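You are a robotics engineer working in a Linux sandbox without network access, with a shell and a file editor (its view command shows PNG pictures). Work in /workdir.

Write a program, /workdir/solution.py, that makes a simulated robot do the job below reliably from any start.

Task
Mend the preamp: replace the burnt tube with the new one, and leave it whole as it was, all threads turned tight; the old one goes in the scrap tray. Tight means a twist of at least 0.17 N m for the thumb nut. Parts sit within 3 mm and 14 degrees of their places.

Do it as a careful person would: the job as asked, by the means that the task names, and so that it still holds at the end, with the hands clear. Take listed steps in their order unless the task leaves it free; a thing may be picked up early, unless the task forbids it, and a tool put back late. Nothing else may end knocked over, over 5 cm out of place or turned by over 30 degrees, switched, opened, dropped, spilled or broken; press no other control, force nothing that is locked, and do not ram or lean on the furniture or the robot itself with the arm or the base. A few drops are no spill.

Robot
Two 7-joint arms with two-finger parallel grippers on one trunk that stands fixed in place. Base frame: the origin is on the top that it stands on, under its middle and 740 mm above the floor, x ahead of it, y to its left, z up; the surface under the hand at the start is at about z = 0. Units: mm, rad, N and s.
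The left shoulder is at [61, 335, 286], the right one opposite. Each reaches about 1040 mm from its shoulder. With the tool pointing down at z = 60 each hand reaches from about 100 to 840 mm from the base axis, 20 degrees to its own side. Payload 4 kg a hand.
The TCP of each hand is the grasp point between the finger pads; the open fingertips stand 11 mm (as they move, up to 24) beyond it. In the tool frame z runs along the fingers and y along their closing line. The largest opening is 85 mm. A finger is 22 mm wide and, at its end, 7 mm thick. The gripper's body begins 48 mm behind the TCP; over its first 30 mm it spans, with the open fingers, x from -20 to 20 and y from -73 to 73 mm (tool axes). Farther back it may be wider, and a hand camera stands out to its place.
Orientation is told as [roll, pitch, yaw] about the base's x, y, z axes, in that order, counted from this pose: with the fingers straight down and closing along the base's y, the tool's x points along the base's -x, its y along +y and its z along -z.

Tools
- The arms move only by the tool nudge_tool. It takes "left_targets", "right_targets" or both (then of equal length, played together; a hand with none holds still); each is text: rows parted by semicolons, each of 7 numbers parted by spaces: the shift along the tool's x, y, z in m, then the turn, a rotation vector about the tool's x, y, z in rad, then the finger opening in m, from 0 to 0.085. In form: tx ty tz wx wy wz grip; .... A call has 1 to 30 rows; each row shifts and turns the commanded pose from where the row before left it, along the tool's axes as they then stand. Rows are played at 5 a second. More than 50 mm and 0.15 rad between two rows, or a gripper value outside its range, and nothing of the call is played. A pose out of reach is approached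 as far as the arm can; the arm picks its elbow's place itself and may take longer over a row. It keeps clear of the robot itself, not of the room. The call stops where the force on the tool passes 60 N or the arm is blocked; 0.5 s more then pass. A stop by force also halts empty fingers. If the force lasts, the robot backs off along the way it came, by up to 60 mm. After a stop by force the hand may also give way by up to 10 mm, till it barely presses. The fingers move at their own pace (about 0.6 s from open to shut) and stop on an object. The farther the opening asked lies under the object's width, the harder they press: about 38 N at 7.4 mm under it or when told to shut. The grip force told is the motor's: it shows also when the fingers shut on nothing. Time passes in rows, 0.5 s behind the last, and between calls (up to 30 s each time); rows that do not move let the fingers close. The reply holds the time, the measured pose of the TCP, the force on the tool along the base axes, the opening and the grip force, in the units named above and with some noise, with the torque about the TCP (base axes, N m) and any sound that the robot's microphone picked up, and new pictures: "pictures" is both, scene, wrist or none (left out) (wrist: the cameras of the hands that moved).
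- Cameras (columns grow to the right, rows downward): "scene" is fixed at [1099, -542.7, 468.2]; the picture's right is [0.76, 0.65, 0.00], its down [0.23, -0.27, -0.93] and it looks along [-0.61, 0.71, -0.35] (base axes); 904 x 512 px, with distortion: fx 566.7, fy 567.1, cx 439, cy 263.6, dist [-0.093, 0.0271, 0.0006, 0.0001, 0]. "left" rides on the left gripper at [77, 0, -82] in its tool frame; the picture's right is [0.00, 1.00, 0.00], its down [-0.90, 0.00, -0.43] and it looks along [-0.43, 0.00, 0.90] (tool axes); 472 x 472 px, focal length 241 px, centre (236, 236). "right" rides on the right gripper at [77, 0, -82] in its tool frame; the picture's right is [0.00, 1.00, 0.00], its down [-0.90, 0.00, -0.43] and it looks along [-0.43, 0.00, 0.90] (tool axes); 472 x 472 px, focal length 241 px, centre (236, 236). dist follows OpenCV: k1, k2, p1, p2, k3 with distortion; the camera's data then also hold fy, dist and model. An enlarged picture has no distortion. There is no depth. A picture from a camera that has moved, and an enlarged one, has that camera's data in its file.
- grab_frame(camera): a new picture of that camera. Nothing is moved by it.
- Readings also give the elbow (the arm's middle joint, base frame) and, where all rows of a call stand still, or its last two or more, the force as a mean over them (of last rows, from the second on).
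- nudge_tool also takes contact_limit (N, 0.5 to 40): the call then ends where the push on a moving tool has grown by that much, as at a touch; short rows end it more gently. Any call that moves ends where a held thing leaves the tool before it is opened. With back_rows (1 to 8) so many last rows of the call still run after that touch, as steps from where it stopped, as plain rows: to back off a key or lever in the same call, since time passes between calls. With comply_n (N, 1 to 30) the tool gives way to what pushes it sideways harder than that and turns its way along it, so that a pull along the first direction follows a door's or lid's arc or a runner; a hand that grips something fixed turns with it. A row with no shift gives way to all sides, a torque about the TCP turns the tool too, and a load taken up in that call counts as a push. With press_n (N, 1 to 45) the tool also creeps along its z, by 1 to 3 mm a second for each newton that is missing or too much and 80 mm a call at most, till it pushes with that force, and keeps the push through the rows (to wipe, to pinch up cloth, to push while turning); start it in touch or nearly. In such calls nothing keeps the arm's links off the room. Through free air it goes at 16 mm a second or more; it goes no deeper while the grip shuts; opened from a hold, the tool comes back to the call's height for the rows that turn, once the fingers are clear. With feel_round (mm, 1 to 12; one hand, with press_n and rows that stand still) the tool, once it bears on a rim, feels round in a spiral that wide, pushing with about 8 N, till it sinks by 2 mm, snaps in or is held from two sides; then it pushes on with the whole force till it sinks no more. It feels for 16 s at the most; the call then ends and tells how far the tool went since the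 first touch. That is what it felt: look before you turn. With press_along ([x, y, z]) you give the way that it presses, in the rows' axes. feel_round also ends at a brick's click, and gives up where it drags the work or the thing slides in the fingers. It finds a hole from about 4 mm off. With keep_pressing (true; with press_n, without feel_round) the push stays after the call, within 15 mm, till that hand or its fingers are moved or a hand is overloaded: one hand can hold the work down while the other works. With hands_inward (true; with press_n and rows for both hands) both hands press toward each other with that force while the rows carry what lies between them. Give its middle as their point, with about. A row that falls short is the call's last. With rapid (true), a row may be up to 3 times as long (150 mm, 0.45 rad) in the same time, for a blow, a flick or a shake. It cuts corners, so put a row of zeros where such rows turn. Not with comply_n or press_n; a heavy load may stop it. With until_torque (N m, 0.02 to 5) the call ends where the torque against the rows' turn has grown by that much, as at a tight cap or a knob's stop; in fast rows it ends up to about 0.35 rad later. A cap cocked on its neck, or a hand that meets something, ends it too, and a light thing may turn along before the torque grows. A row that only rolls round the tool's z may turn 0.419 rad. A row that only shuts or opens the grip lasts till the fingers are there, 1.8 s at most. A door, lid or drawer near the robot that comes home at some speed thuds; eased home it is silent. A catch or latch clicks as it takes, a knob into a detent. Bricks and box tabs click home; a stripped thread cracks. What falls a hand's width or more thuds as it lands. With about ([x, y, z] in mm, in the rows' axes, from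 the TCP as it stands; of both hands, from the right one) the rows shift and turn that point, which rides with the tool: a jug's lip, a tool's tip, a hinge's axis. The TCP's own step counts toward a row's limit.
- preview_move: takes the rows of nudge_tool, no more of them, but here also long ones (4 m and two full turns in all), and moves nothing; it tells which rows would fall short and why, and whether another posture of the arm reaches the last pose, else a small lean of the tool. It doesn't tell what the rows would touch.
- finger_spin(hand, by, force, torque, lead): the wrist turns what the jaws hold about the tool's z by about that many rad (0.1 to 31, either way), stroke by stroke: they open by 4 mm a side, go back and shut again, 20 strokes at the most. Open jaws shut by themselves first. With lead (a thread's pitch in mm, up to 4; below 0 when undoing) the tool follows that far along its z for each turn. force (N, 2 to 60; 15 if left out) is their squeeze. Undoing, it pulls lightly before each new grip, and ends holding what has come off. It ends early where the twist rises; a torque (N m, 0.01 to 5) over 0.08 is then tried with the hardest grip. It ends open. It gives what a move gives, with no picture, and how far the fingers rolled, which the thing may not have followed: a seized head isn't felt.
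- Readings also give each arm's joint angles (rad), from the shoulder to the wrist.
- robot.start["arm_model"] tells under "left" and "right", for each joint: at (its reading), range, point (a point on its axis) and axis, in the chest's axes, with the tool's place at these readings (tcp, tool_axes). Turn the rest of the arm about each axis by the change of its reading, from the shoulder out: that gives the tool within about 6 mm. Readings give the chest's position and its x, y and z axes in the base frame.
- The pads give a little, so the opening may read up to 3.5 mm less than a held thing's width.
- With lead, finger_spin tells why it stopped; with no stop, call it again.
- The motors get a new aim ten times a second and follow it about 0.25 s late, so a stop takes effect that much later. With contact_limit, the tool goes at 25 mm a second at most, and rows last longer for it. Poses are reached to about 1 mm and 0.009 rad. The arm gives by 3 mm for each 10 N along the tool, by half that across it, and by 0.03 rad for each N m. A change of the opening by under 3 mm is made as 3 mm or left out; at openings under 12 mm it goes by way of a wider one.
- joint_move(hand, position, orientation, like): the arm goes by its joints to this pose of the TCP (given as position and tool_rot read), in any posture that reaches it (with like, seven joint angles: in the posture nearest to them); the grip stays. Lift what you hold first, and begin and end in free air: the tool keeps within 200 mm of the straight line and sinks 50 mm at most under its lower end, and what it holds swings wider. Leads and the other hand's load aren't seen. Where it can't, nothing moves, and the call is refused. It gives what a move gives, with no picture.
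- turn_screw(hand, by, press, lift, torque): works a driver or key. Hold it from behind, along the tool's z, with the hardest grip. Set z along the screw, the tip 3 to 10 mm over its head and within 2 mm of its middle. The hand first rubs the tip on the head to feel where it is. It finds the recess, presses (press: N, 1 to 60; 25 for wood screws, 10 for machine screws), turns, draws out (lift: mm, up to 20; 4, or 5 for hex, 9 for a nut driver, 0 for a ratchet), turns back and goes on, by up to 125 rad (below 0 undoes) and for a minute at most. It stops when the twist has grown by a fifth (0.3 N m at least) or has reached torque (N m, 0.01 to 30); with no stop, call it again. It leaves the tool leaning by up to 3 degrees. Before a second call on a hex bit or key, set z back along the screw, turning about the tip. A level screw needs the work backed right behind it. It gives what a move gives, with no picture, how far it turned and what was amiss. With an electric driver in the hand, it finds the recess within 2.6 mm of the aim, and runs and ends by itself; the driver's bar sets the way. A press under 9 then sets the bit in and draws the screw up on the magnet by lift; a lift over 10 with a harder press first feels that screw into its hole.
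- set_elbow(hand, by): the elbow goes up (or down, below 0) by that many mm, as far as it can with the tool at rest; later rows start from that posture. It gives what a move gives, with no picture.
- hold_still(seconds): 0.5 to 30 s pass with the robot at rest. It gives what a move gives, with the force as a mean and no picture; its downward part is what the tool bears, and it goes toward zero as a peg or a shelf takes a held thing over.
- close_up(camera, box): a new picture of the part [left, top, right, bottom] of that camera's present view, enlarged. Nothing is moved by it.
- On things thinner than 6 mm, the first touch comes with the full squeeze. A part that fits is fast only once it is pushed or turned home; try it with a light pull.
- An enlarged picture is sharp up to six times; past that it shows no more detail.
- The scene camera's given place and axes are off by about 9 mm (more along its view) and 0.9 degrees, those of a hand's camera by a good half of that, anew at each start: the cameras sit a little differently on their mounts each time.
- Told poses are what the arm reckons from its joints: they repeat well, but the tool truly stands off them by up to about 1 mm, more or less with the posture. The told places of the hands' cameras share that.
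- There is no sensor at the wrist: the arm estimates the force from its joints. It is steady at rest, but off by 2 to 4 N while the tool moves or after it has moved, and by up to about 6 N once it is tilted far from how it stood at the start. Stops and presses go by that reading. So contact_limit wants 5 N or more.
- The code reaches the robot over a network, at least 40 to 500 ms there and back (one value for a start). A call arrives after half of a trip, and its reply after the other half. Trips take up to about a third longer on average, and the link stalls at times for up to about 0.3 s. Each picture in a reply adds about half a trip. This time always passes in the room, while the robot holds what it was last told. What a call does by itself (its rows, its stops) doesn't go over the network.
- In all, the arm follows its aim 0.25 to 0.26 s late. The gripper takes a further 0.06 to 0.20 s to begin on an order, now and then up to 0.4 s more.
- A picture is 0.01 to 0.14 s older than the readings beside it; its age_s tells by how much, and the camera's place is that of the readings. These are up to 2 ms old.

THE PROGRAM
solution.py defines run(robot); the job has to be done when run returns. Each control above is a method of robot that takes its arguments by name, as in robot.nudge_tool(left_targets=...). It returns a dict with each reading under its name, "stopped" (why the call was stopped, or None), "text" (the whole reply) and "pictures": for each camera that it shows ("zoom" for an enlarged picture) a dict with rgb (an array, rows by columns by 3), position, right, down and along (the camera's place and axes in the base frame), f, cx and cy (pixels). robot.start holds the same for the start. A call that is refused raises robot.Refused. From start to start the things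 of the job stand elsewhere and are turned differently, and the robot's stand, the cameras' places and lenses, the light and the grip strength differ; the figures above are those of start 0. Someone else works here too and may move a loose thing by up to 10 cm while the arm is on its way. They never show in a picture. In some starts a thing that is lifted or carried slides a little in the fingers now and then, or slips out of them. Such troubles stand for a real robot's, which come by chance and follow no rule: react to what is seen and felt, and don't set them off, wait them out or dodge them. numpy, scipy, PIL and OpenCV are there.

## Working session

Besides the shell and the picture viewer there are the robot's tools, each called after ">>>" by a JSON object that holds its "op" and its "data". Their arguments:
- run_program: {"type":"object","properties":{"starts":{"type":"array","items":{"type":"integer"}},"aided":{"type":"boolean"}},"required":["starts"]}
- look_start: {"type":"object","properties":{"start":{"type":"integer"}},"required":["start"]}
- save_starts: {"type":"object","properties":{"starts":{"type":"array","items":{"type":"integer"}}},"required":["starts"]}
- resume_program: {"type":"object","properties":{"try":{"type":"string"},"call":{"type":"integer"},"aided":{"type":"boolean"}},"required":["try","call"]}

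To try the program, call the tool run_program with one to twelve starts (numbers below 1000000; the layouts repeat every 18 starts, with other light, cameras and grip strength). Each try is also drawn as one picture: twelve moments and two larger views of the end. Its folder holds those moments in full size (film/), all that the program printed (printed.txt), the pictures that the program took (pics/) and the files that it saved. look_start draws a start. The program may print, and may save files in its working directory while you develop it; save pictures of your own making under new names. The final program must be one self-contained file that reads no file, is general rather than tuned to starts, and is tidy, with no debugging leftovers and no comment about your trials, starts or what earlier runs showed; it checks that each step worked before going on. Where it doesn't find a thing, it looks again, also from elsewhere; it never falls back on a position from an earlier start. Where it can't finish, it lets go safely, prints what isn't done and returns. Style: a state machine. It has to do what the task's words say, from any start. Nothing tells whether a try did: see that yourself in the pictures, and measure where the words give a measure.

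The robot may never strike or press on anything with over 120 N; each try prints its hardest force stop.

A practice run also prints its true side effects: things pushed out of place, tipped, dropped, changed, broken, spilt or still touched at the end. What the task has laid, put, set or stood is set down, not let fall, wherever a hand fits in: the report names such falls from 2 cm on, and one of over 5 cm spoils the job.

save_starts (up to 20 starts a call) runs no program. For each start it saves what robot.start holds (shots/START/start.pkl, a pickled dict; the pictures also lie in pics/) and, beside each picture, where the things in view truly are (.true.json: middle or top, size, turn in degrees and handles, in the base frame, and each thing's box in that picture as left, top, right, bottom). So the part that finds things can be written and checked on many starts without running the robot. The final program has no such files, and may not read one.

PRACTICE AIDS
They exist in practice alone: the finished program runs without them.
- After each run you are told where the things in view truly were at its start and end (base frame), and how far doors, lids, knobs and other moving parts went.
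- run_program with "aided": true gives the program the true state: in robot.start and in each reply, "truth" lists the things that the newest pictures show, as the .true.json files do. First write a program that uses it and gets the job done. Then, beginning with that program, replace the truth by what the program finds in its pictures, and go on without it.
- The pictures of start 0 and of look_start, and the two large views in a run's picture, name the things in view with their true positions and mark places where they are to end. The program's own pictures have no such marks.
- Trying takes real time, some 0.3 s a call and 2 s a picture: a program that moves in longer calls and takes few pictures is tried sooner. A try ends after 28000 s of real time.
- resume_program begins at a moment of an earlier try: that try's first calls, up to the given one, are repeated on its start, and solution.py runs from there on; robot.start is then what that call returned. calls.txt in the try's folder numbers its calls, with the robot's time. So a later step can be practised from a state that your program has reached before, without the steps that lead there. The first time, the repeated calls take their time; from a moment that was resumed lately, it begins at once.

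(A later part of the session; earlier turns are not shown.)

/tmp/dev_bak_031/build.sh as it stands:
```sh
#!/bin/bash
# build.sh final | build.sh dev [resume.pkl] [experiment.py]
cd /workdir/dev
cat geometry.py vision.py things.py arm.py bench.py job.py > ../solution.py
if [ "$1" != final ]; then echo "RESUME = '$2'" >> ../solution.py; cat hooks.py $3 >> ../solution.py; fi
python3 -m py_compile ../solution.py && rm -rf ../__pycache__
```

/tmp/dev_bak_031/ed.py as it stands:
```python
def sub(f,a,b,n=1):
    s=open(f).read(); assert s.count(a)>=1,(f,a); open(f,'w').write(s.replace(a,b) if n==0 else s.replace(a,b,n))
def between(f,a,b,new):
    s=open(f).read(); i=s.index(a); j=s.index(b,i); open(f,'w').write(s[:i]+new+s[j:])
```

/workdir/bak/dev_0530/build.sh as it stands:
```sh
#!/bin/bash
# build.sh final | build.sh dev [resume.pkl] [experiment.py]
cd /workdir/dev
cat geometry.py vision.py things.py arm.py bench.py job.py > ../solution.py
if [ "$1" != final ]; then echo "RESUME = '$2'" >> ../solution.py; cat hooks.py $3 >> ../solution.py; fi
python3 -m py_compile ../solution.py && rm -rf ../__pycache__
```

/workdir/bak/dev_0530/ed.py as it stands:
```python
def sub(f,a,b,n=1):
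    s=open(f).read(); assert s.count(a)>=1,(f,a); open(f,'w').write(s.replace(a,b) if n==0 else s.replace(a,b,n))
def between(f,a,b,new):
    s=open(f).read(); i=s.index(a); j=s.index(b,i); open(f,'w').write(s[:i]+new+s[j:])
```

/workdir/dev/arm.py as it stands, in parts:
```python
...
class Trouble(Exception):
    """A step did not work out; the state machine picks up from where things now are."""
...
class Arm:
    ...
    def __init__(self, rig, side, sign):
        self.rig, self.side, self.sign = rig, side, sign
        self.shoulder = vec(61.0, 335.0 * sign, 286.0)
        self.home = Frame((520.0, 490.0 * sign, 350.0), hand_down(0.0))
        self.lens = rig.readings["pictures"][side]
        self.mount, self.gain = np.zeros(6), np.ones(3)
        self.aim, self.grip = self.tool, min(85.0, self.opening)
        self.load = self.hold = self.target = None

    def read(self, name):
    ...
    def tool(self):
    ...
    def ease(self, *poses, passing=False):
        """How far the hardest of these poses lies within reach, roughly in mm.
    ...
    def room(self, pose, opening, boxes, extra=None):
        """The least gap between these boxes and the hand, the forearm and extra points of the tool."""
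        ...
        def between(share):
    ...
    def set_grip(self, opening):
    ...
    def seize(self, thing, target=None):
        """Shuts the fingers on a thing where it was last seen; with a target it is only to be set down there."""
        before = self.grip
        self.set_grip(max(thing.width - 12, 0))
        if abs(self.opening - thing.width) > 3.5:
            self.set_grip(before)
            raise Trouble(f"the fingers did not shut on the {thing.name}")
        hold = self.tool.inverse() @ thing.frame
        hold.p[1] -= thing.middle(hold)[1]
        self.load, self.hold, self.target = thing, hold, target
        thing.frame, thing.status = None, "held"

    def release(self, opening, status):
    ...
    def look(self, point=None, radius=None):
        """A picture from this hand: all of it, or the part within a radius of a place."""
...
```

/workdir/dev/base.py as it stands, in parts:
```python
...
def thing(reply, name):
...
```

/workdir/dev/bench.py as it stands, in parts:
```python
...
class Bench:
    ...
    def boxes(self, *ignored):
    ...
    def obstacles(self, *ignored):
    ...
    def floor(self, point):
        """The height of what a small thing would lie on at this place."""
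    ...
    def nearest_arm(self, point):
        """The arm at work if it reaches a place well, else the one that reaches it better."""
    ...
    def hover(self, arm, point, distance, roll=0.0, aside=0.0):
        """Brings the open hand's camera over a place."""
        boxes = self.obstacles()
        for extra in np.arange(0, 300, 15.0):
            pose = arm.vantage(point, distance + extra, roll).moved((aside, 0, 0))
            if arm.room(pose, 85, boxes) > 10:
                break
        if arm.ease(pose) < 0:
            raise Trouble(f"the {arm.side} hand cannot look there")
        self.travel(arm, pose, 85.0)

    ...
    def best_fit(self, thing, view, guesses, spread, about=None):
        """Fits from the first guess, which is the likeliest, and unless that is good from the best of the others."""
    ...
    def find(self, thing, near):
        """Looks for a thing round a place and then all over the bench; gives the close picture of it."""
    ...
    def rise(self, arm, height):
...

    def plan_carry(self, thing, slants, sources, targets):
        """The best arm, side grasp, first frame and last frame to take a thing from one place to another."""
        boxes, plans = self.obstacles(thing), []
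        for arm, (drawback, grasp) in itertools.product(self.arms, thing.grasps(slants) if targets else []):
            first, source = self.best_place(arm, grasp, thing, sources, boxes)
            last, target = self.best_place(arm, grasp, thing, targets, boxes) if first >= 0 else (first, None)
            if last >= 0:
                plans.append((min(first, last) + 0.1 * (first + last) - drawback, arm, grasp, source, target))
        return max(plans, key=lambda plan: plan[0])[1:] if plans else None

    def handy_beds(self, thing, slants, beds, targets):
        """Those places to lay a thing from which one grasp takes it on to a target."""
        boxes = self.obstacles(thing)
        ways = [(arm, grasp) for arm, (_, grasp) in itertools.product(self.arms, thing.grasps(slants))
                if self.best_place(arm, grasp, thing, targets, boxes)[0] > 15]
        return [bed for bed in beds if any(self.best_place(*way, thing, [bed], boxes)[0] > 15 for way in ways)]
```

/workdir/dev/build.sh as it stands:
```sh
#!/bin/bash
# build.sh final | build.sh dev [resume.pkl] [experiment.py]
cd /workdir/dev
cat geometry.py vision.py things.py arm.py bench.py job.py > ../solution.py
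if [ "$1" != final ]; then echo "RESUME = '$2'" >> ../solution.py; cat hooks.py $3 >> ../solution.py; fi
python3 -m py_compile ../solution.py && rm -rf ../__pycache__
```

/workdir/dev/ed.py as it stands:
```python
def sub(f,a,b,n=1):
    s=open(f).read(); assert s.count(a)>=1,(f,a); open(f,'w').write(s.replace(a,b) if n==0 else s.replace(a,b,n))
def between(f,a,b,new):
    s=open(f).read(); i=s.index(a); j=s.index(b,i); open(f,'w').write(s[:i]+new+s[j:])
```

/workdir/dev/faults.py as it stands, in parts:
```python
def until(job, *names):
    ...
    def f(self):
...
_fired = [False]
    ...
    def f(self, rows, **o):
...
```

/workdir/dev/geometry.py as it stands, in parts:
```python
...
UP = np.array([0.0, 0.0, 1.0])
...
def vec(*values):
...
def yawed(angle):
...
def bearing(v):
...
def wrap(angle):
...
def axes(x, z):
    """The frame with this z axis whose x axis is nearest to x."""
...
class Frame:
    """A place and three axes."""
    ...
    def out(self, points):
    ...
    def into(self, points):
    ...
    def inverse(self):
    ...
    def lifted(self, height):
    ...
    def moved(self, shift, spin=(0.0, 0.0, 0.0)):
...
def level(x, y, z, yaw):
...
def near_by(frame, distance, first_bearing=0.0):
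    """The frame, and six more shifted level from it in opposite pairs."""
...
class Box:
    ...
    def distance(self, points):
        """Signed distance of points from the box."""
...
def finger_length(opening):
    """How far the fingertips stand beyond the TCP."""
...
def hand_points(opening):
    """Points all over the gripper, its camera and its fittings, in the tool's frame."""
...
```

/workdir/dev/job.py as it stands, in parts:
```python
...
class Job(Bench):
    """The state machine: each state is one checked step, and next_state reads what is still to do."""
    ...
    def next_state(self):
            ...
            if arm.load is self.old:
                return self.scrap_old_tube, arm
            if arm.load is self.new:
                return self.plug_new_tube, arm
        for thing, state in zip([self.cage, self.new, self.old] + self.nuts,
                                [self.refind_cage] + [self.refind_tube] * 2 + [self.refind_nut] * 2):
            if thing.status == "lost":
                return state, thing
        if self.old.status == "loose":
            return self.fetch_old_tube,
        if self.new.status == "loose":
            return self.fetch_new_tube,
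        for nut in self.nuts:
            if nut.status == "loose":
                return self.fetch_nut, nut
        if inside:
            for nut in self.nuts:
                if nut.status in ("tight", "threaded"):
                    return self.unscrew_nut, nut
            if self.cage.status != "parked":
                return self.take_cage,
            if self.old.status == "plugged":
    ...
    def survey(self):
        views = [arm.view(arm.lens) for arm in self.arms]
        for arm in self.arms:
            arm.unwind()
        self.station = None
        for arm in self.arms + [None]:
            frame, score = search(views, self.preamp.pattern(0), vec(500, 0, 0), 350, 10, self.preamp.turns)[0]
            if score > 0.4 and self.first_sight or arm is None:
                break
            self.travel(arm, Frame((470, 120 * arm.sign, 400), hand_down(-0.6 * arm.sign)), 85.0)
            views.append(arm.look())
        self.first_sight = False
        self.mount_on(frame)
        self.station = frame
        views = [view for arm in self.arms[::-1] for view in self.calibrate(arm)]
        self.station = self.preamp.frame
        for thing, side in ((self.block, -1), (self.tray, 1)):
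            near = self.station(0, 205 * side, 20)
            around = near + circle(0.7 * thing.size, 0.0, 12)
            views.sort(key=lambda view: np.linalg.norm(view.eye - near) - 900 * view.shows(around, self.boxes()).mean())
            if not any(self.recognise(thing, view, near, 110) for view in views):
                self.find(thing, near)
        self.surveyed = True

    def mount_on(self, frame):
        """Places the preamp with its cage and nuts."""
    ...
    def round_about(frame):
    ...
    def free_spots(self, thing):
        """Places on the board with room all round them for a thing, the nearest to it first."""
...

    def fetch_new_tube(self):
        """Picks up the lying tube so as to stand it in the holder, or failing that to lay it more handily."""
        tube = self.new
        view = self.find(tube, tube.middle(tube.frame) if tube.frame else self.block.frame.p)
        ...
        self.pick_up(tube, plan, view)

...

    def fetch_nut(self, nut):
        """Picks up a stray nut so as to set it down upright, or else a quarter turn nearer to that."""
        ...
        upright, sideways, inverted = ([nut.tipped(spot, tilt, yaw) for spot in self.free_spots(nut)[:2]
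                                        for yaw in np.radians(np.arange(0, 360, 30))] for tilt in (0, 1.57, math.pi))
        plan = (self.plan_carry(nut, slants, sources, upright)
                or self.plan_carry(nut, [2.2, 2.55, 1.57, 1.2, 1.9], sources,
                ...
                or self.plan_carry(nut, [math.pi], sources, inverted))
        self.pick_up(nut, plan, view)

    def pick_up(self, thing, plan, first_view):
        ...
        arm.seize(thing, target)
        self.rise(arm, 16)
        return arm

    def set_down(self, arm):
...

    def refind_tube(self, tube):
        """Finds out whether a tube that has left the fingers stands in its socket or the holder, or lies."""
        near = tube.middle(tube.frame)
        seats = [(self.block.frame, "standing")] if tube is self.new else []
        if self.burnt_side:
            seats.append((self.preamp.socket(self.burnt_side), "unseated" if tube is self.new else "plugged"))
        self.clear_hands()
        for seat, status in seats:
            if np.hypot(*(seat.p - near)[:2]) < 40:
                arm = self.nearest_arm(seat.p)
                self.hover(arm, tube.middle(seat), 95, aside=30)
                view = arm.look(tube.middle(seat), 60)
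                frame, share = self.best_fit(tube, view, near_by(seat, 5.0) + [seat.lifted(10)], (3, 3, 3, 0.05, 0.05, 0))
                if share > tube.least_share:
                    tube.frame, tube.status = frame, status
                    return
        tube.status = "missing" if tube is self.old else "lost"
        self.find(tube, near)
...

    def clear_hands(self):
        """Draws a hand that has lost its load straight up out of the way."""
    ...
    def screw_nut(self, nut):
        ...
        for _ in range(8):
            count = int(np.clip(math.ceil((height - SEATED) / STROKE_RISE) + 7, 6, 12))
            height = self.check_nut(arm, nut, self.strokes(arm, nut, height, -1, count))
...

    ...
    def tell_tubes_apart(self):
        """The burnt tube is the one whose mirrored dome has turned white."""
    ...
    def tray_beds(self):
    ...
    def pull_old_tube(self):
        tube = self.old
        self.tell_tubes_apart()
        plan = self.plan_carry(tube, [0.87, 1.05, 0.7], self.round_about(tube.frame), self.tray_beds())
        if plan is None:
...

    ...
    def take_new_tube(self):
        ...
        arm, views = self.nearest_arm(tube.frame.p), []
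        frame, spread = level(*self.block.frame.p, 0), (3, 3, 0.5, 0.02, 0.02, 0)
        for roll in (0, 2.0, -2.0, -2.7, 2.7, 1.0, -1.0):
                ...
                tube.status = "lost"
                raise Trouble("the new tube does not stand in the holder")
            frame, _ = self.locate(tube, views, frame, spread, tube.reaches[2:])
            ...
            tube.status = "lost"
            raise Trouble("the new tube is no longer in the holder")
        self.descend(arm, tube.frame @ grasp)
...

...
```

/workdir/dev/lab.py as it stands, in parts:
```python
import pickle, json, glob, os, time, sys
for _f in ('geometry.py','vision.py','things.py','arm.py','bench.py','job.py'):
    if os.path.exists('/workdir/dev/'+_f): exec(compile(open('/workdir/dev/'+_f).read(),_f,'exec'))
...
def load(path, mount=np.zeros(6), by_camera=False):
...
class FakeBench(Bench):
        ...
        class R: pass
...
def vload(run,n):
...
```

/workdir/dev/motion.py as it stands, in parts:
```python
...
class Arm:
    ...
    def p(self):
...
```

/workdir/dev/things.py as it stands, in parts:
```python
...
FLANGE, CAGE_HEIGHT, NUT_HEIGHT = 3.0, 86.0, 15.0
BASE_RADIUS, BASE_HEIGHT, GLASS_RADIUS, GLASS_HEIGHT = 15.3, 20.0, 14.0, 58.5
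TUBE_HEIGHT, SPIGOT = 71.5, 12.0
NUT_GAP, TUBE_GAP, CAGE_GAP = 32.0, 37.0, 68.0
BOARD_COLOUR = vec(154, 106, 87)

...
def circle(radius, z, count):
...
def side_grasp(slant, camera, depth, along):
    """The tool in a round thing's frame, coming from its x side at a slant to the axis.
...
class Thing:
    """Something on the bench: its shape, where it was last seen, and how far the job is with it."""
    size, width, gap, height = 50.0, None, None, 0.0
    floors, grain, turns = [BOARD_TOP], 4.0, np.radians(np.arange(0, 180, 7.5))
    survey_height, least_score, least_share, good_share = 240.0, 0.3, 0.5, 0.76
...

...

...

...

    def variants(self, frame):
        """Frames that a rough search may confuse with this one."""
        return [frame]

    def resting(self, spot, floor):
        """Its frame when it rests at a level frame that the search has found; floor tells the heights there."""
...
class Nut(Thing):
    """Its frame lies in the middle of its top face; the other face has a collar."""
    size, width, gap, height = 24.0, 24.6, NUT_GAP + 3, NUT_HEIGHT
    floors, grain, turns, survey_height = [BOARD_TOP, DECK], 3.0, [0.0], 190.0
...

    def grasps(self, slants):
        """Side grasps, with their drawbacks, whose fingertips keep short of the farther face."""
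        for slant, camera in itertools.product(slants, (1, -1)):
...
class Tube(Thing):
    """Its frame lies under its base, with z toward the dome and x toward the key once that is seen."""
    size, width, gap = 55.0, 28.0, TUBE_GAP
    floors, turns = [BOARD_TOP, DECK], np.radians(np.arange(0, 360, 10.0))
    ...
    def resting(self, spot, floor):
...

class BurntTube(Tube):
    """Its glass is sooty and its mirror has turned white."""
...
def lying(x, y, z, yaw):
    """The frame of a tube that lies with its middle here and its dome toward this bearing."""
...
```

>>> {"op": "save_starts", "data": {"starts": [100,101,102,103,104,105,106,107,108,109,110,111,112,113,114,115,116,117,118,119]}}

```text
shots/100: start.pkl, pics/000_scene.true.json, pics/000_right.true.json, pics/000_left.true.json
shots/101: start.pkl, pics/000_scene.true.json, pics/000_right.true.json, pics/000_left.true.json
shots/102: start.pkl, pics/000_scene.true.json, pics/000_right.true.json, pics/000_left.true.json
shots/103: start.pkl, pics/000_scene.true.json, pics/000_right.true.json, pics/000_left.true.json
shots/104: start.pkl, pics/000_scene.true.json, pics/000_right.true.json, pics/000_left.true.json
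shots/105: start.pkl, pics/000_scene.true.json, pics/000_right.true.json, pics/000_left.true.json
shots/106: start.pkl, pics/000_scene.true.json, pics/000_right.true.json, pics/000_left.true.json
shots/107: start.pkl, pics/000_scene.true.json, pics/000_right.true.json, pics/000_left.true.json
shots/108: start.pkl, pics/000_scene.true.json, pics/000_right.true.json, pics/000_left.true.json
shots/109: start.pkl, pics/000_scene.true.json, pics/000_right.true.json, pics/000_left.true.json
shots/110: start.pkl, pics/000_scene.true.json, pics/000_right.true.json, pics/000_left.true.json
shots/111: start.pkl, pics/000_scene.true.json, pics/000_right.true.json, pics/000_left.true.json
shots/112: start.pkl, pics/000_scene.true.json, pics/000_right.true.json, pics/000_left.true.json
shots/113: start.pkl, pics/000_scene.true.json, pics/000_right.true.json, pics/000_left.true.json
shots/114: start.pkl, pics/000_scene.true.json, pics/000_right.true.json, pics/000_left.true.json
shots/115: start.pkl, pics/000_scene.true.json, pics/000_right.true.json, pics/000_left.true.json
shots/116: start.pkl, pics/000_scene.true.json, pics/000_right.true.json, pics/000_left.true.json
shots/117: start.pkl, pics/000_scene.true.json, pics/000_right.true.json, pics/000_left.true.json
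shots/118: start.pkl, pics/000_scene.true.json, pics/000_right.true.json, pics/000_left.true.json
shots/119: start.pkl, pics/000_scene.true.json, pics/000_right.true.json, pics/000_left.true.json
```

```bash
cd /workdir/dev; python3 t21.py | head -24; for r in ../runs/0[0-4]*_start{2,20,38,56,74}; do [ -f $r/log.txt ] && echo $r $(grep -c "fetch_new_tube" $r/log.txt) $(grep -m2 "touch" $r/log.txt | cut -c1-50); done 2>/dev/null
```

```text
0 0 [555.  10.] 0 (array([  29., -250.,   24.]), -90) [  5. 215.]
0 108 [555.  10.] 0 (array([  29., -250.,   24.]), -90) [  5. 215.]
1 1 [555.  60.] 0 (array([  44., -293.,   19.]), -156) [  5. 215.]
1 109 [555.  60.] 0 (array([  44., -293.,   19.]), -156) [  5. 215.]
2 2 [555.  10.] 0 (array([ -33., -179.,   24.]), -12) [  5. 215.]
2 110 [555.  10.] 0 (array([ -33., -179.,   24.]), -12) [  5. 215.]
3 3 [555.  10.] 0 (array([ -92., -223.,   24.]), -141) [  5. 215.]
3 111 [555.  10.] 0 (array([ -92., -223.,   24.]), -141) [  5. 215.]
4 4 [555. -40.] 0 (array([ -48., -306.,   15.]), -96) [  5. 215.]
4 112 [555. -40.] 0 (array([ -48., -306.,   15.]), -96) [  5. 215.]
5 5 [456.  46.] 45 (array([  53., -337.,   15.]), 125) [  6. 215.]
5 113 [456.  46.] 45 (array([  53., -336.,   15.]), 125) [  6. 215.]
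6 6 [555.  60.] 0 (array([  80., -182.,   24.]), -93) [  5. 215.]
6 114 [555.  60.] 0 (array([  79., -182.,   24.]), -93) [  5. 215.]
7 7 [555. 110.] 0 (array([   7., -403.,   15.]), 96) [  5. 215.]
7 115 [555. 110.] 0 (array([   7., -402.,   15.]), 96) [  5. 215.]
8 8 [505.  60.] 0 (array([ -63., -259.,   22.]), -145) [  5. 215.]
8 116 [505.  60.] 0 (array([ -63., -259.,   22.]), -145) [  5. 215.]
9 9 [505.  10.] 0 (array([ -71., -204.,   24.]), -93) [  5. 215.]
9 117 [505.  10.] 0 (array([ -71., -204.,   24.]), -93) [  5. 215.]
10 10 [456.  46.] 45 (array([  37., -284.,   19.]), -33) [  6. 215.]
10 100 [456.  46.] 45 (array([  37., -284.,   19.]), -33) [  6. 215.]
10 118 [456.  46.] 45 (array([  37., -284.,   19.]), -33) [  6. 215.]
11 11 [456.  46.] 45 (array([ -26., -291.,   15.]), -167) [  6. 215.]
../runs/026_start2 3
../runs/028_start2 2 c47 right [ 667.2 -197.3 36.6] [0. 0.4 1.7] c67 right [ 563.6 -203.5 83.7] [-6.5 0.2 1.
../runs/029_start2 2 c50 right [ 667.6 -196.9 37.8] [0.5 0.3 2.1] c66 right [ 563.3 -202.5 47.6] [-6.9 0.4 1.
../runs/027_start20 0
../runs/031_start56 2 c37 right [ 665.8 -198.5 37.5] [ 1.4 -0.9 3. c93 right [589.8 -97.9 87. ] [-0.1 -0.8 1.5]
../runs/040_start74 60 c39 right [ 460.4 -207.4 33.1] [0.9 0.1 0.9] c60 right [ 460.3 -175.7 33.5] [-0.2 0.4 0.
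```

```bash
cd /workdir/dev; cat > t22.py <<'E'
exec(open('/workdir/dev/lab.py').read())
rng=np.random.default_rng(int(sys.argv[1])); C=collections.Counter()
v,b=vload('040_start74',9); b.__class__=Job
for k in range(110):
    S=[level(555,rng.choice([-40,10,60,110]),0,0),level(505,rng.choice([-40,10,60]),0,0),level(456,46,0,math.pi/4)][k%3]
    b.station=S; b.mount_on(S); b.block.frame=S.moved((5,-200,25)); b.tray.frame=S.moved((5,215,13),(0,0,math.pi/2)); t=b.new
    while True:
        if k%2: u,w=rng.uniform(-130,130),rng.uniform(-420,-140)
        else: u,w=rng.uniform(-80,80),rng.uniform(-280,-135)
        t.frame=t.resting(S.moved((u,w,0),(0,0,rng.uniform(0,6.28))),b.floor)
        P=np.vstack([t.frame.out(circle(r,z,16)) for r,z in ((6,-12),(15,0),(15,10),(15,20),(14,30),(14,40),(14,50),(14,58),(8,69))])
        if all(box.distance(P).min()>0 for box in b.boxes(t)): break
    slants, holder = [1.3, 1.05, 1.57], b.round_about(b.block.frame)
    beds = [lying(*(spot + BASE_RADIUS * UP), S.yaw + q * math.pi / 2) for spot in b.free_spots(t) for q in range(4)]
    r='direct' if b.plan_carry(t,slants,[t.frame],holder) else 'relay' if b.plan_carry(t,[1.57,1.3,1.85,1.05],[t.frame],b.handy_beds(t,slants[:2],beds,holder)) else 'none'
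    C[r]+=1
    if r=='none': print(S.p[:2],round(S.yaw,1),round(u),round(w),round(math.degrees(wrap(bearing(t.frame.R[:,2])-S.yaw))),'gap',[round(box.distance(P).min()) for box in (b.preamp.boxes(S)[0],b.block.boxes(b.block.frame)[0])])
print(C)
E
(python3 t22.py 1 > /tmp/o1 & python3 t22.py 2 > /tmp/o2; wait); cat /tmp/o1 /tmp/o2
```

```text
[555. 110.] 0.0 7 -252 -2 gap [111, 11]
[555.  60.] 0.0 0 -269 176 gap [128, 28]
[555.  60.] 0.0 -70 -267 -13 gap [120, 40]
[505. -40.] 0.0 14 -271 19 gap [124, 24]
[456.  46.] 0.8 -94 -145 1 gap [5, 42]
[505. -40.] 0.0 -36 -148 -175 gap [5, 14]
[555.  10.] 0.0 -40 -265 171 gap [123, 28]
[456.  46.] 0.8 9 -146 1 gap [6, 14]
[555.  10.] 0.0 37 -160 -38 gap [5, 4]
[456.  46.] 0.8 23 -279 14 gap [135, 37]
Counter({'direct': 95, 'none': 10, 'relay': 5})
[555. 110.] 0.0 -34 -148 -14 gap [2, 7]
[555.  60.] 0.0 -99 -149 -20 gap [2, 44]
[456.  46.] 0.8 64 -408 -108 gap [243, 148]
[505.  10.] 0.0 -1 -245 -171 gap [100, 0]
[505.  10.] 0.0 -41 -272 170 gap [129, 35]
[555. -40.] 0.0 10 -251 19 gap [104, 5]
[555.  60.] 0.0 -93 -155 -175 gap [13, 36]
Counter({'direct': 97, 'none': 7, 'relay': 6})
```

```bash
cd /workdir/dev; python3 - <<'E'
import json
T=json.load(open('/workdir/shots/108/pics/000_scene.true.json'))
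for t in (T if isinstance(T,list) else T['things']):
    if 'tube' in t['name']: print(t)
E
grep -n "\.gap\|\.width" *.py | grep -v "^[tepc][0-9]\|_old\|^held\|^motion\|^faults"
```

```text
{'name': 'tube cage', 'centre': [555.0, 10.0, 106.0], 'size': [216.0, 50.0, 86.0], 'yaw': 90.0, 'tilt': 0, 'foot_top_z': [63.0, 149.0], 'box': [363, 276, 459, 372]}
{'name': 'tube', 'centre': [555.0, -15.0, 96.0], 'size': [31.0, 31.0, 83.0], 'yaw': 90.0, 'tilt': 0, 'foot_top_z': [54.0, 138.0], 'box': [399, 299, 416, 349]}
{'name': 'tube', 'centre': [584.0, -240.0, 24.0], 'size': [31.0, 31.0, 83.0], 'yaw': -90.0, 'tilt': 92, 'foot_top_z': [2.0, 47.0], 'box': [287, 431, 345, 477]}
{'name': 'burnt tube', 'centre': [555.0, 35.0, 96.0], 'size': [31.0, 31.0, 83.0], 'yaw': 90.0, 'tilt': 0, 'foot_top_z': [54.0, 138.0], 'box': [415, 289, 434, 337]}
{'name': 'tube preamp', 'centre': [527.0, 10.0, 61.0], 'size': [250.0, 184.0, 104.0], 'yaw': 90.0, 'tilt': 0, 'foot_top_z': [9.0, 113.0], 'box': [301, 280, 482, 417]}
arm.py:164:        emptied = self.load and abs(self.opening - self.load.width) > 4.5
arm.py:221:        self.set_grip(max(thing.width - 12, 0))
arm.py:222:        if abs(self.opening - thing.width) > 3.5:
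bench.py:272:        margins = [self.margin(arm, (frame @ grasp).lifted(1), thing.gap, boxes) for frame in frames]
job.py:179:        arm.release(arm.load.width + 10, "loose")
job.py:229:        self.travel(arm, (source @ grasp).lifted(40), thing.gap + 10)
job.py:235:        thing.frame, arm.grip = both if share > 0.42 else frame, thing.gap
job.py:247:        arm.release(thing.gap + 5, "standing" if standing else "loose" if thing is self.new else "lost")
job.py:307:            if arm.play(rows) or abs(arm.opening - nut.width) > 2:
sheet.py:7:ims = [i.resize((int(i.width*sc), int(i.height*sc)), Image.LANCZOS) for i in ims]
sheet.py:8:w = max(i.width for i in ims); h = max(i.height for i in ims)
```

```bash
cd /workdir/dev; python3 - <<'E'
from ed import *
sub('things.py','''    size, width, gap, height = 50.0, None, None, 0.0
''','''    size, width, height = 50.0, None, 0.0
''')
sub('things.py','''    def variants(self, frame):
        """Frames that a rough''','''    def span(self, grasp):
        """Its width between the fingers in this grasp."""
        return self.width

    def gap(self, grasp, leeway=9.5):
        return min(self.span(grasp) + leeway, WIDE_OPEN)

    def variants(self, frame):
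        """Frames that a rough''')
sub('things.py','NUT_GAP, TUBE_GAP, CAGE_GAP = 32.0, 37.0, 68.0','NUT_GAP, TUBE_GAP, CAGE_GAP, WIDE_OPEN = 32.0, 37.0, 68.0, 85.0')
sub('things.py','size, width, gap, height = 24.0, 24.6, NUT_GAP + 3, NUT_HEIGHT','size, width, height = 24.0, 24.6, NUT_HEIGHT')
sub('things.py','size, width, gap = 55.0, 28.0, TUBE_GAP','size, width = 55.0, 28.0')
between('things.py','''    def grasps(self, slants):
        """Side grasps with their drawbacks; the pads''','class BurntTube','''    def span(self, grasp):
        return TUBE_HEIGHT + SPIGOT if abs(grasp.R[2, 1]) > 0.7 else self.width

    def grasps(self, slants):
        """Side grasps with their drawbacks; the pads bear best deep down on the middle of the glass."""
        for slant, camera, along in itertools.product(slants, (1, -1), (40, 46, 34, 52, 27, 20, 14, 8)):
            for depth in (12.5, 5.0) if slant == SQUARE else (12.5,):
                grasp = side_grasp(slant, camera, depth, along)
                grasp.p[2] += grasp.p[0] / math.tan(slant)
                yield 0.1 * abs(along - 41) + 0.5 * slants.index(slant) + (12.5 - depth), grasp

    @staticmethod
    def end_grasps():
        """Grasps from the spigot to the dome, which need no room beside the tube."""
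        middle = (finger_length(WIDE_OPEN) - 4, 0, (TUBE_HEIGHT - SPIGOT) / 2 - 0.8)
        return [(0.0, Frame(middle, axes(vec(0, side, 0), vec(-1, 0, 0)))) for side in (1, -1)]


''')
sub('things.py','BOARD_COLOUR =','SQUARE = math.pi / 2\nBOARD_COLOUR =')
sub('arm.py','self.load = self.hold = self.target = None','self.load = self.hold = self.span = self.target = None')
sub('arm.py','self.load.width) > 4.5','self.span) > 4.5')
between('arm.py','        before = self.grip\n','        hold.p[1]','''        before, hold = self.grip, self.tool.inverse() @ thing.frame
        self.span = thing.span(hold.inverse())
        self.set_grip(max(self.span - 12, 0))
        if abs(self.opening - self.span) > 3.5:
            self.set_grip(before)
            raise Trouble(f"the fingers did not shut on the {thing.name}")
''')
sub('arm.py','min(85.0, self.opening)','min(WIDE_OPEN, self.opening)')
sub('bench.py','thing.gap, boxes)','thing.gap(grasp), boxes)')
sub('bench.py','arm.room(pose, 85, boxes)','arm.room(pose, WIDE_OPEN, boxes)')
sub('bench.py','pose, 85.0)','pose, WIDE_OPEN)')
sub('bench.py','''    def plan_carry(self, thing, slants, sources, targets):
        """The best arm, side grasp,''','''    def plan_carry(self, thing, grasps, sources, targets):
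        """The best arm, grasp,''')
sub('bench.py','thing.grasps(slants) if targets else []','grasps if targets else []')
sub('job.py',')), 85.0)',')), WIDE_OPEN)')
sub('job.py','arm.release(arm.load.width + 10, "loose")','arm.release(arm.load.gap(arm.hold.inverse()), "loose")')
sub('job.py','thing.gap + 10)','thing.gap(grasp, 20))')
sub('job.py','else frame, thing.gap','else frame, thing.gap(grasp)')
sub('job.py','''        arm.release(thing.gap + 5, "standing" if standing else "loose" if thing is self.new else "lost")
''','''        status = "standing" if standing else "lost" if thing in self.nuts else "loose"
        arm.release(thing.gap(arm.hold.inverse(), 14), status)
''')
between('job.py','    def fetch_new_tube(self):','    def fetch_nut(self','''    def fetch_tube(self, tube):
        """Picks up a lying tube for the holder or the tray, or failing that to lay it more handily."""
        view = self.find(tube, tube.middle(tube.frame) if tube.frame else self.block.frame.p)
        slants, goals = (([1.3, 1.05, SQUARE], self.round_about(self.block.frame)) if tube is self.new else
                         ([SQUARE, 1.3, 1.85, 1.05], self.tray_beds()))
        plan = self.plan_carry(tube, tube.grasps(slants), [tube.frame], goals)
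        if plan is None:
            beds = self.handy_beds(tube, [1.3, 1.05], goals, [
                lying(*(spot + BASE_RADIUS * UP), self.station.yaw + k * SQUARE)
                for spot in self.free_spots(tube) for k in range(4)])
            plan = (self.plan_carry(tube, tube.grasps([SQUARE, 1.3, 1.85, 1.05]), [tube.frame], beds)
                    or self.plan_carry(tube, tube.end_grasps(), [tube.frame], beds))
        elif tube is self.old:
            plan = (*plan[:3], None)
        self.pick_up(tube, plan, view)

''')
sub('bench.py','def handy_beds(self, thing, slants, beds, targets):','def handy_beds(self, thing, slants, targets, beds):')
between('job.py','        plan = (self.plan_carry(nut, slants','        self.pick_up(nut','''        plan = (self.plan_carry(nut, nut.grasps(slants), sources, upright)
                or self.plan_carry(nut, nut.grasps([2.2, 2.55, SQUARE, 1.2, 1.9]), sources,
                                   self.handy_beds(nut, slants[1:], upright, sideways))
                or self.plan_carry(nut, nut.grasps([math.pi]), sources, inverted))
''')
sub('job.py','(0, 1.57, math.pi))','(0, SQUARE, math.pi))')
sub('job.py','self.plan_carry(tube, [0.87, 1.05, 0.7], self','self.plan_carry(tube, tube.grasps([0.87, 1.05, 0.7]), self')
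between('job.py','        if self.old.status == "loose":','        for nut in self.nuts:\n            if nut.status == "loose"','''        for tube in (self.old, self.new):
            if tube.status == "loose":
                return self.fetch_tube, tube
''')
sub('job.py','''        self.rise(arm, 16)
        return arm
''','''        self.rise(arm, 16)
''')
between('t22.py',"    r='direct'","    C[r]","""    H=None
    r='direct' if b.plan_carry(t,t.grasps([1.3,1.05,SQUARE]),[t.frame],holder) else 'relay' if b.plan_carry(t,t.grasps([SQUARE,1.3,1.85,1.05]),[t.frame],H:=b.handy_beds(t,slants[:2],holder,beds)) else 'ends' if b.plan_carry(t,t.end_grasps(),[t.frame],H) else 'none'
""")
sub('t22.py',"if r=='none': print(","if r in('none','ends'): print(r,")
E
(python3 t22.py 1 > /tmp/o1 & python3 t22.py 2 > /tmp/o2; wait); cat /tmp/o1 /tmp/o2
```

```text
ends [555. 110.] 0.0 7 -252 -2 gap [111, 11]
none [456.  46.] 0.8 -94 -145 1 gap [5, 42]
none [505. -40.] 0.0 -36 -148 -175 gap [5, 14]
ends [456.  46.] 0.8 9 -146 1 gap [6, 14]
none [555.  10.] 0.0 37 -160 -38 gap [5, 4]
Counter({'direct': 100, 'relay': 5, 'none': 3, 'ends': 2})
none [555. 110.] 0.0 -34 -148 -14 gap [2, 7]
none [555.  60.] 0.0 -99 -149 -20 gap [2, 44]
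none [456.  46.] 0.8 64 -408 -108 gap [243, 148]
ends [505.  10.] 0.0 -1 -245 -171 gap [100, 0]
none [555.  60.] 0.0 -93 -155 -175 gap [13, 36]
Counter({'direct': 99, 'relay': 6, 'none': 4, 'ends': 1})
```

```bash
cd /workdir/dev; python3 - <<'E'
from ed import *
between('things.py','        middle = (finger_length(WIDE_OPEN) - 4','class BurntTube','''        for side, lean in itertools.product((1, -1), (0.0, 0.3, -0.3, 0.6, -0.6)):
            middle = Frame((0, 0, (TUBE_HEIGHT - SPIGOT) / 2 - 0.8), yawed(lean) @ axes(vec(0, side, 0), vec(-1, 0, 0)))
            yield 3 * abs(lean), middle.moved((0, 0, 4 - finger_length(WIDE_OPEN)))


''')
E
(python3 t22.py 1 > /tmp/o1 & python3 t22.py 2 > /tmp/o2; wait); cat /tmp/o1 /tmp/o2
```

```text
ends [555. 110.] 0.0 7 -252 -2 gap [111, 11]
ends [456.  46.] 0.8 -94 -145 1 gap [5, 42]
ends [505. -40.] 0.0 -36 -148 -175 gap [5, 14]
ends [456.  46.] 0.8 9 -146 1 gap [6, 14]
none [555.  10.] 0.0 37 -160 -38 gap [5, 4]
Counter({'direct': 100, 'relay': 5, 'ends': 4, 'none': 1})
none [555. 110.] 0.0 -34 -148 -14 gap [2, 7]
ends [555.  60.] 0.0 -99 -149 -20 gap [2, 44]
ends [456.  46.] 0.8 64 -408 -108 gap [243, 148]
ends [505.  10.] 0.0 -1 -245 -171 gap [100, 0]
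ends [555.  60.] 0.0 -93 -155 -175 gap [13, 36]
Counter({'direct': 99, 'relay': 6, 'ends': 4, 'none': 1})
```

```bash
cd /workdir/dev; python3 - <<'E'
from ed import *
between('job.py','    def refind_tube(self, tube):','        tube.status = "missing"','''    def refind_tube(self, tube):
        """Finds out whether a tube that has left the fingers stands in its socket or elsewhere, or lies."""
        near, socket = tube.middle(tube.frame), self.preamp.socket(self.burnt_side or 0)
        self.clear_hands()
        if tube.frame.R[2, 2] > 0.7:
            on_pins = level(*near[:2], self.floor(near) + SPIGOT, 0)
            seats = [seat for seat in (self.block.frame, socket) if np.hypot(*(seat.p - near)[:2]) < 40]
            guesses = [guess for seat in seats + [on_pins] for guess in near_by(seat, 6.0) + near_by(seat, 11.0, 0.5)]
            arm = self.nearest_arm(near)
            self.hover(arm, tube.middle(guesses[0]), 95, aside=30)
            frame, share = self.best_fit(tube, arm.look(tube.middle(guesses[0]), 70), guesses, (3, 3, 3, 0.05, 0.05, 0))
            if share > 0.62:
                in_socket = np.hypot(*(frame.p - socket.p)[:2]) < 4
                tube.frame = frame
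                tube.status = "plugged" if tube is self.old else "unseated" if in_socket else "standing"
                return
''')
sub('job.py','''        arm.release(thing.gap(arm.hold.inverse(), 14), status)
''','''        arm.release(thing.gap(arm.hold.inverse(), 14), status)
        thing.frame = target if standing else thing.frame
''')
sub('job.py','frame, spread = level(*self.block.frame.p, 0),','frame, spread = level(*tube.frame.p, 0),')
sub('job.py','''        self.tell_tubes_apart()
        plan''','''        if not self.burnt_side:
            self.tell_tubes_apart()
        plan''')
sub('job.py','"the new tube does not stand in the holder"','"the new tube does not stand where it was left"')
sub('job.py','"the new tube is no longer in the holder"','"the new tube is no longer where it was seen"')
E
cat > c1.py <<'E'
def by_ends(job):
    g = Tube.grasps; n = [0]
    hb = job.handy_beds
    def grasps(self, slants):
        return g(self, slants) if n[0] or len(slants) == 2 else []
    Tube.grasps = grasps
    sd = Job.set_down
    def set_down(self, arm): n[0] = 1; _fired[0] = True; sd(self, arm)
    Job.set_down = set_down
    until(job, 'unscrew_nut')
def plain(*ends):
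    def go(job): _fired[0] = True; until(job, *ends)
    return go
CASES = {('040_start74', 20): plain('unscrew_nut'),
         ('040_start72', 20): by_ends,
         ('049_start67', 173): plain('take_new_tube'),
         ('052_start77', 186): plain('take_cage')}
E
./build.sh dev "" "faults.py c1.py"
```

```text
(no output)
```

>>> {"op": "resume_program", "data": {"try": "040_start74", "call": 20}}

```text
start 74: the program ran to its end; ended at 116 s after 35 calls; force stops 0; side effects: none; picture: runs/054_start74/film.png
truly, at the start (base frame, mm): tube cage middle [555.0, 10.0, 106.0], turned 90.0 degrees; tube middle [555.0, -15.0, 96.0], turned 90.0 degrees; tube middle [522.0, -169.0, 24.0], turned -12.0 degrees; thumb nut middle [555.0, -84.0, 73.0], turned 90.0 degrees; thumb nut middle [555.0, 104.0, 73.0], turned 90.0 degrees; burnt tube middle [555.0, 35.0, 96.0], turned 90.0 degrees; scrap tray top [560.0, 225.0, 13.0], turned 90.0 degrees; preamp leaflet middle [250.0, 20.0, 133.0], turned 90.0 degrees; tube preamp middle [527.0, 10.0, 61.0], turned 90.0 degrees
truly, at the end (base frame, mm): tube cage middle [555.0, 10.0, 106.0], turned 90.0 degrees; tube middle [555.0, -15.0, 96.0], turned 90.0 degrees; tube middle [560.0, -190.0, 54.0], turned -92.0 degrees; thumb nut middle [555.0, -84.0, 73.0], turned 90.0 degrees; thumb nut middle [555.0, 104.0, 73.0], turned 90.0 degrees; burnt tube middle [555.0, 35.0, 96.0], turned 90.0 degrees; scrap tray top [560.0, 225.0, 13.0], turned 90.0 degrees; teal band shirt middle [351.0, 581.0, 35.0], its own corners (two of the hem, then the upper outer ends) [[291.0, 557.0, 1.0], [342.0, 604.0, 1.0], [457.0, 570.0, 1.0], [376.0, 542.0, 1.0]], the middle of its top edge [367.0, 560.0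, 77.0], 17% lying open; scrap tray middle [560.0, 225.0, 20.0], turned 90.0 degrees
```

>>> {"op": "resume_program", "data": {"try": "040_start72", "call": 20}}

```text
start 72: the program ran to its end; ended at 122 s after 38 calls; force stops 0; side effects: none; picture: runs/055_start72/film.png
truly, at the start (base frame, mm): tube cage middle [555.0, 10.0, 106.0], turned 90.0 degrees; tube middle [555.0, -15.0, 96.0], turned 90.0 degrees; tube middle [584.0, -240.0, 24.0], turned -90.0 degrees; thumb nut middle [555.0, -84.0, 73.0], turned 90.0 degrees; thumb nut middle [555.0, 104.0, 73.0], turned 90.0 degrees; burnt tube middle [555.0, 35.0, 96.0], turned 90.0 degrees; scrap tray top [560.0, 225.0, 13.0], turned 90.0 degrees; preamp leaflet middle [250.0, 20.0, 133.0], turned 90.0 degrees; tube preamp middle [527.0, 10.0, 61.0], turned 90.0 degrees
truly, at the end (base frame, mm): tube cage middle [555.0, 10.0, 106.0], turned 90.0 degrees; tube middle [555.0, -15.0, 96.0], turned 90.0 degrees; tube middle [561.0, -190.0, 54.0], turned -45.0 degrees; thumb nut middle [555.0, -84.0, 73.0], turned 90.0 degrees; thumb nut middle [555.0, 104.0, 73.0], turned 90.0 degrees; burnt tube middle [555.0, 35.0, 96.0], turned 90.0 degrees; scrap tray top [560.0, 225.0, 13.0], turned 90.0 degrees; teal band shirt middle [351.0, 581.0, 35.0], its own corners (two of the hem, then the upper outer ends) [[291.0, 557.0, 1.0], [342.0, 604.0, 1.0], [457.0, 570.0, 1.0], [376.0, 542.0, 1.0]], the middle of its top edge [367.0, 560.0, 77.0], 17% lying open; scrap tray middle [560.0, 225.0, 20.0], turned 90.0 degrees
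```

>>> {"op": "resume_program", "data": {"try": "049_start67", "call": 173}}

```text
start 67: the program ran to its end; ended at 555 s after 23 calls; force stops 0; side effects: none; picture: runs/056_start67/film.png
truly, at the start (base frame, mm): tube cage middle [505.0, 60.0, 106.0], turned 90.0 degrees; tube middle [505.0, 35.0, 96.0], turned 90.0 degrees; tube middle [414.0, -157.0, 24.0], turned -33.0 degrees; thumb nut middle [505.0, -34.0, 73.0], turned 90.0 degrees; thumb nut middle [505.0, 154.0, 73.0], turned 90.0 degrees; burnt tube middle [505.0, 85.0, 96.0], turned 90.0 degrees; scrap tray top [510.0, 275.0, 13.0], turned 90.0 degrees; preamp leaflet middle [200.0, 69.0, 133.0], turned 90.0 degrees; tube preamp middle [477.0, 60.0, 61.0], turned 90.0 degrees; scrap tray middle [510.0, 275.0, 20.0], turned 90.0 degrees; brown work board middle [510.0, 70.0, 13.0], turned 90.0 degrees
truly, at the end (base frame, mm): tube cage middle [617.0, 62.0, 52.0], turned 90.0 degrees; tube middle [505.0, 35.0, 96.0], turned 90.0 degrees; tube middle [511.0, -138.0, 54.0], turned -135.0 degrees; thumb nut middle [540.0, -50.0, 71.0], turned -15.0 degrees; thumb nut middle [538.0, 170.0, 71.0], turned -11.0 degrees; burnt tube middle [464.0, 80.0, 78.0], turned 154.0 degrees; scrap tray top [510.0, 275.0, 13.0], turned 90.0 degrees; scrap tray middle [510.0, 275.0, 20.0], turned 90.0 degrees; teal band shirt middle [301.0, 631.0, 35.0], its own corners (two of the hem, then the upper outer ends) [[241.0, 607.0, 1.0], [292.0, 654.0, 1.0], [407.0, 620.0, 1.0], [326.0, 592.0, 1.0]], the middle of its top edge [317.0, 610.0, 77.0], 17% lying open
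fetch_tube: the fingers find no room round the burnt tube
fetch_tube: the fingers find no room round the burnt tube
fetch_tube: the fingers find no room round the burnt tube
fetch_tube: the fingers find no room round the burnt tube
fetch_tube: the fingers find no room round the burnt tube
Not done: the burnt tube is loose, not scrapped; the new tube is standing, not plugged; the cage is parked, not fitted; the right thumb nut is parked, not tight; the left thumb nut is parked, not tight.
```

>>> {"op": "resume_program", "data": {"try": "052_start77", "call": 186}}

```text
start 77: the program ran to its end; ended at 587 s after 23 calls; force stops 0; side effects: none; picture: runs/057_start77/film.png
truly, at the start (base frame, mm): tube cage middle [456.0, 46.0, 106.0], turned 135.0 degrees; tube middle [474.0, 28.0, 96.0], turned 135.0 degrees; tube middle [731.0, -155.0, 15.0], turned 170.0 degrees; thumb nut middle [523.0, -21.0, 73.0], turned 135.0 degrees; thumb nut middle [390.0, 112.0, 73.0], turned 135.0 degrees; burnt tube middle [438.0, 64.0, 96.0], turned 135.0 degrees; scrap tray top [308.0, 202.0, 13.0], turned 135.0 degrees; preamp leaflet middle [234.0, -162.0, 133.0], turned 135.0 degrees; tube preamp middle [436.0, 26.0, 61.0], turned 135.0 degrees; scrap tray middle [308.0, 202.0, 20.0], turned 135.0 degrees; brown work board middle [453.0, 57.0, 13.0], turned 135.0 degrees
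truly, at the end (base frame, mm): tube cage middle [537.0, 124.0, 52.0], turned 135.0 degrees; tube middle [474.0, 28.0, 96.0], turned 135.0 degrees; tube middle [438.0, 63.0, 96.0], turned 136.0 degrees; thumb nut middle [558.0, -7.0, 71.0], turned 97.0 degrees; thumb nut middle [403.0, 147.0, 71.0], turned 94.0 degrees; burnt tube middle [306.0, 201.0, 28.0], turned -43.0 degrees; scrap tray top [307.0, 201.0, 13.0], turned 135.0 degrees
```

```bash
cd /workdir/dev; grep -v "^   fit" ../runs/055_start72/log.txt | cut -c1-150; cat > /tmp/t.py <<'E'
exec(open('/workdir/dev/lab.py').read())
v,b=vload('056_start67',3); b.__class__=Job; t=b.old
st=pickle.load(open(sorted(glob.glob('/workdir/runs/056_start67/s*.pkl'))[-1],'rb')); f=st['things'][6]['frame']; t.frame=Frame(f[1],f[2])
print(b.station.into(t.middle(t.frame)),t.frame.R[:,2])
boxes=b.obstacles(t)
for arm in b.arms:
    for d,g in t.end_grasps():
        pose=(t.frame@g).lifted(1); P=hand_points(85); slack = 0.04 * np.linalg.norm(P - vec(0, 0, 20), axis=1)
        D=[(box.distance(pose.out(P))-slack) for box in boxes]; k=np.argmin([x.min() for x in D])
        print(arm.side,round(d,1),round(arm.ease(pose)),round(arm.room(pose,85,boxes),1),k,P[D[k].argmin()],b.station.into(pose.out(P[D[k].argmin()])))
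E
python3 /tmp/t.py
```

```text
c20 t47 fetch_tube new tube
c31 t68 set_down right
   c36 right [ 465.7 -184.7   31.7] [ 0.9 -0.6  3.7] 83.6  stopped in row 9 (right hand): touch
c38 t81 fetch_tube new tube
c49 t101 set_down right
   c53 right [ 562.7 -201.7   55.6] [-0.4  1.3  1.9] 30.4  stopped in row 16 (right hand): touch
c55 t115 unscrew_nut right thumb nut
reached unscrew_nut
end c58 t122 [('cage', 'fitted'), ('new tube', 'standing'), ('good tube', 'plugged'), ('burnt tube', 'plugged'), ('right thumb nut', 'tight'), ('left 
[-41.21  14.04  76.42] [-0.51 -0.86 -0.02]
right 0.0 128 -14.8 4 [ 14.  -64.5 -19. ] [-82.86 -28.97 102.25]
right 0.9 126 -20.1 4 [ 14.  -64.5 -19. ] [-88.88 -25.29  96.95]
right 0.9 113 -13.3 4 [ 11. -50.  11.] [-73.23 -17.2   75.98]
right 1.8 135 -25.8 4 [ 14.  -64.5 -19. ] [-93.27 -22.53  89.81]
right 1.8 80 -16.3 16 [-20.  -20.  -63.5] [  0.1  -26.77 124.04]
right 0.0 128 -14.8 4 [-14.   64.5 -19. ] [-82.86 -28.97 102.25]
right 0.9 126 -20.1 4 [-14.   64.5 -19. ] [-88.88 -25.29  96.95]
right 0.9 113 -13.3 4 [-11.  50.  11.] [-73.23 -17.2   75.98]
right 1.8 135 -25.8 4 [-14.   64.5 -19. ] [-93.27 -22.53  89.81]
right 1.8 80 -16.3 16 [ 20.   20.  -63.5] [  0.1  -26.77 124.04]
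left 0.0 -24 -14.8 4 [ 14.  -64.5 -19. ] [-82.86 -28.97 102.25]
left 0.9 0 -20.1 4 [ 14.  -64.5 -19. ] [-88.88 -25.29  96.95]
left 0.9 -29 -13.3 4 [ 11. -50.  11.] [-73.23 -17.2   75.98]
left 1.8 21 -25.8 4 [ 14.  -64.5 -19. ] [-93.27 -22.53  89.81]
left 1.8 -30 -16.3 16 [-20.  -20.  -63.5] [  0.1  -26.77 124.04]
left 0.0 102 -14.8 4 [-14.   64.5 -19. ] [-82.86 -28.97 102.25]
left 0.9 3 -20.1 4 [-14.   64.5 -19. ] [-88.88 -25.29  96.95]
left 0.9 130 -13.3 4 [-11.  50.  11.] [-73.23 -17.2   75.98]
left 1.8 -16 -25.8 4 [-14.   64.5 -19. ] [-93.27 -22.53  89.81]
left 1.8 52 -16.3 16 [ 20.   20.  -63.5] [  0.1  -26.77 124.04]
```

```bash
cd /workdir/dev; sed -i 's/STROKE_RISE) + 7, 6, 12))/STROKE_RISE) + 8, 6, 18))/' job.py; ./build.sh dev
```

```text
(no output)
```

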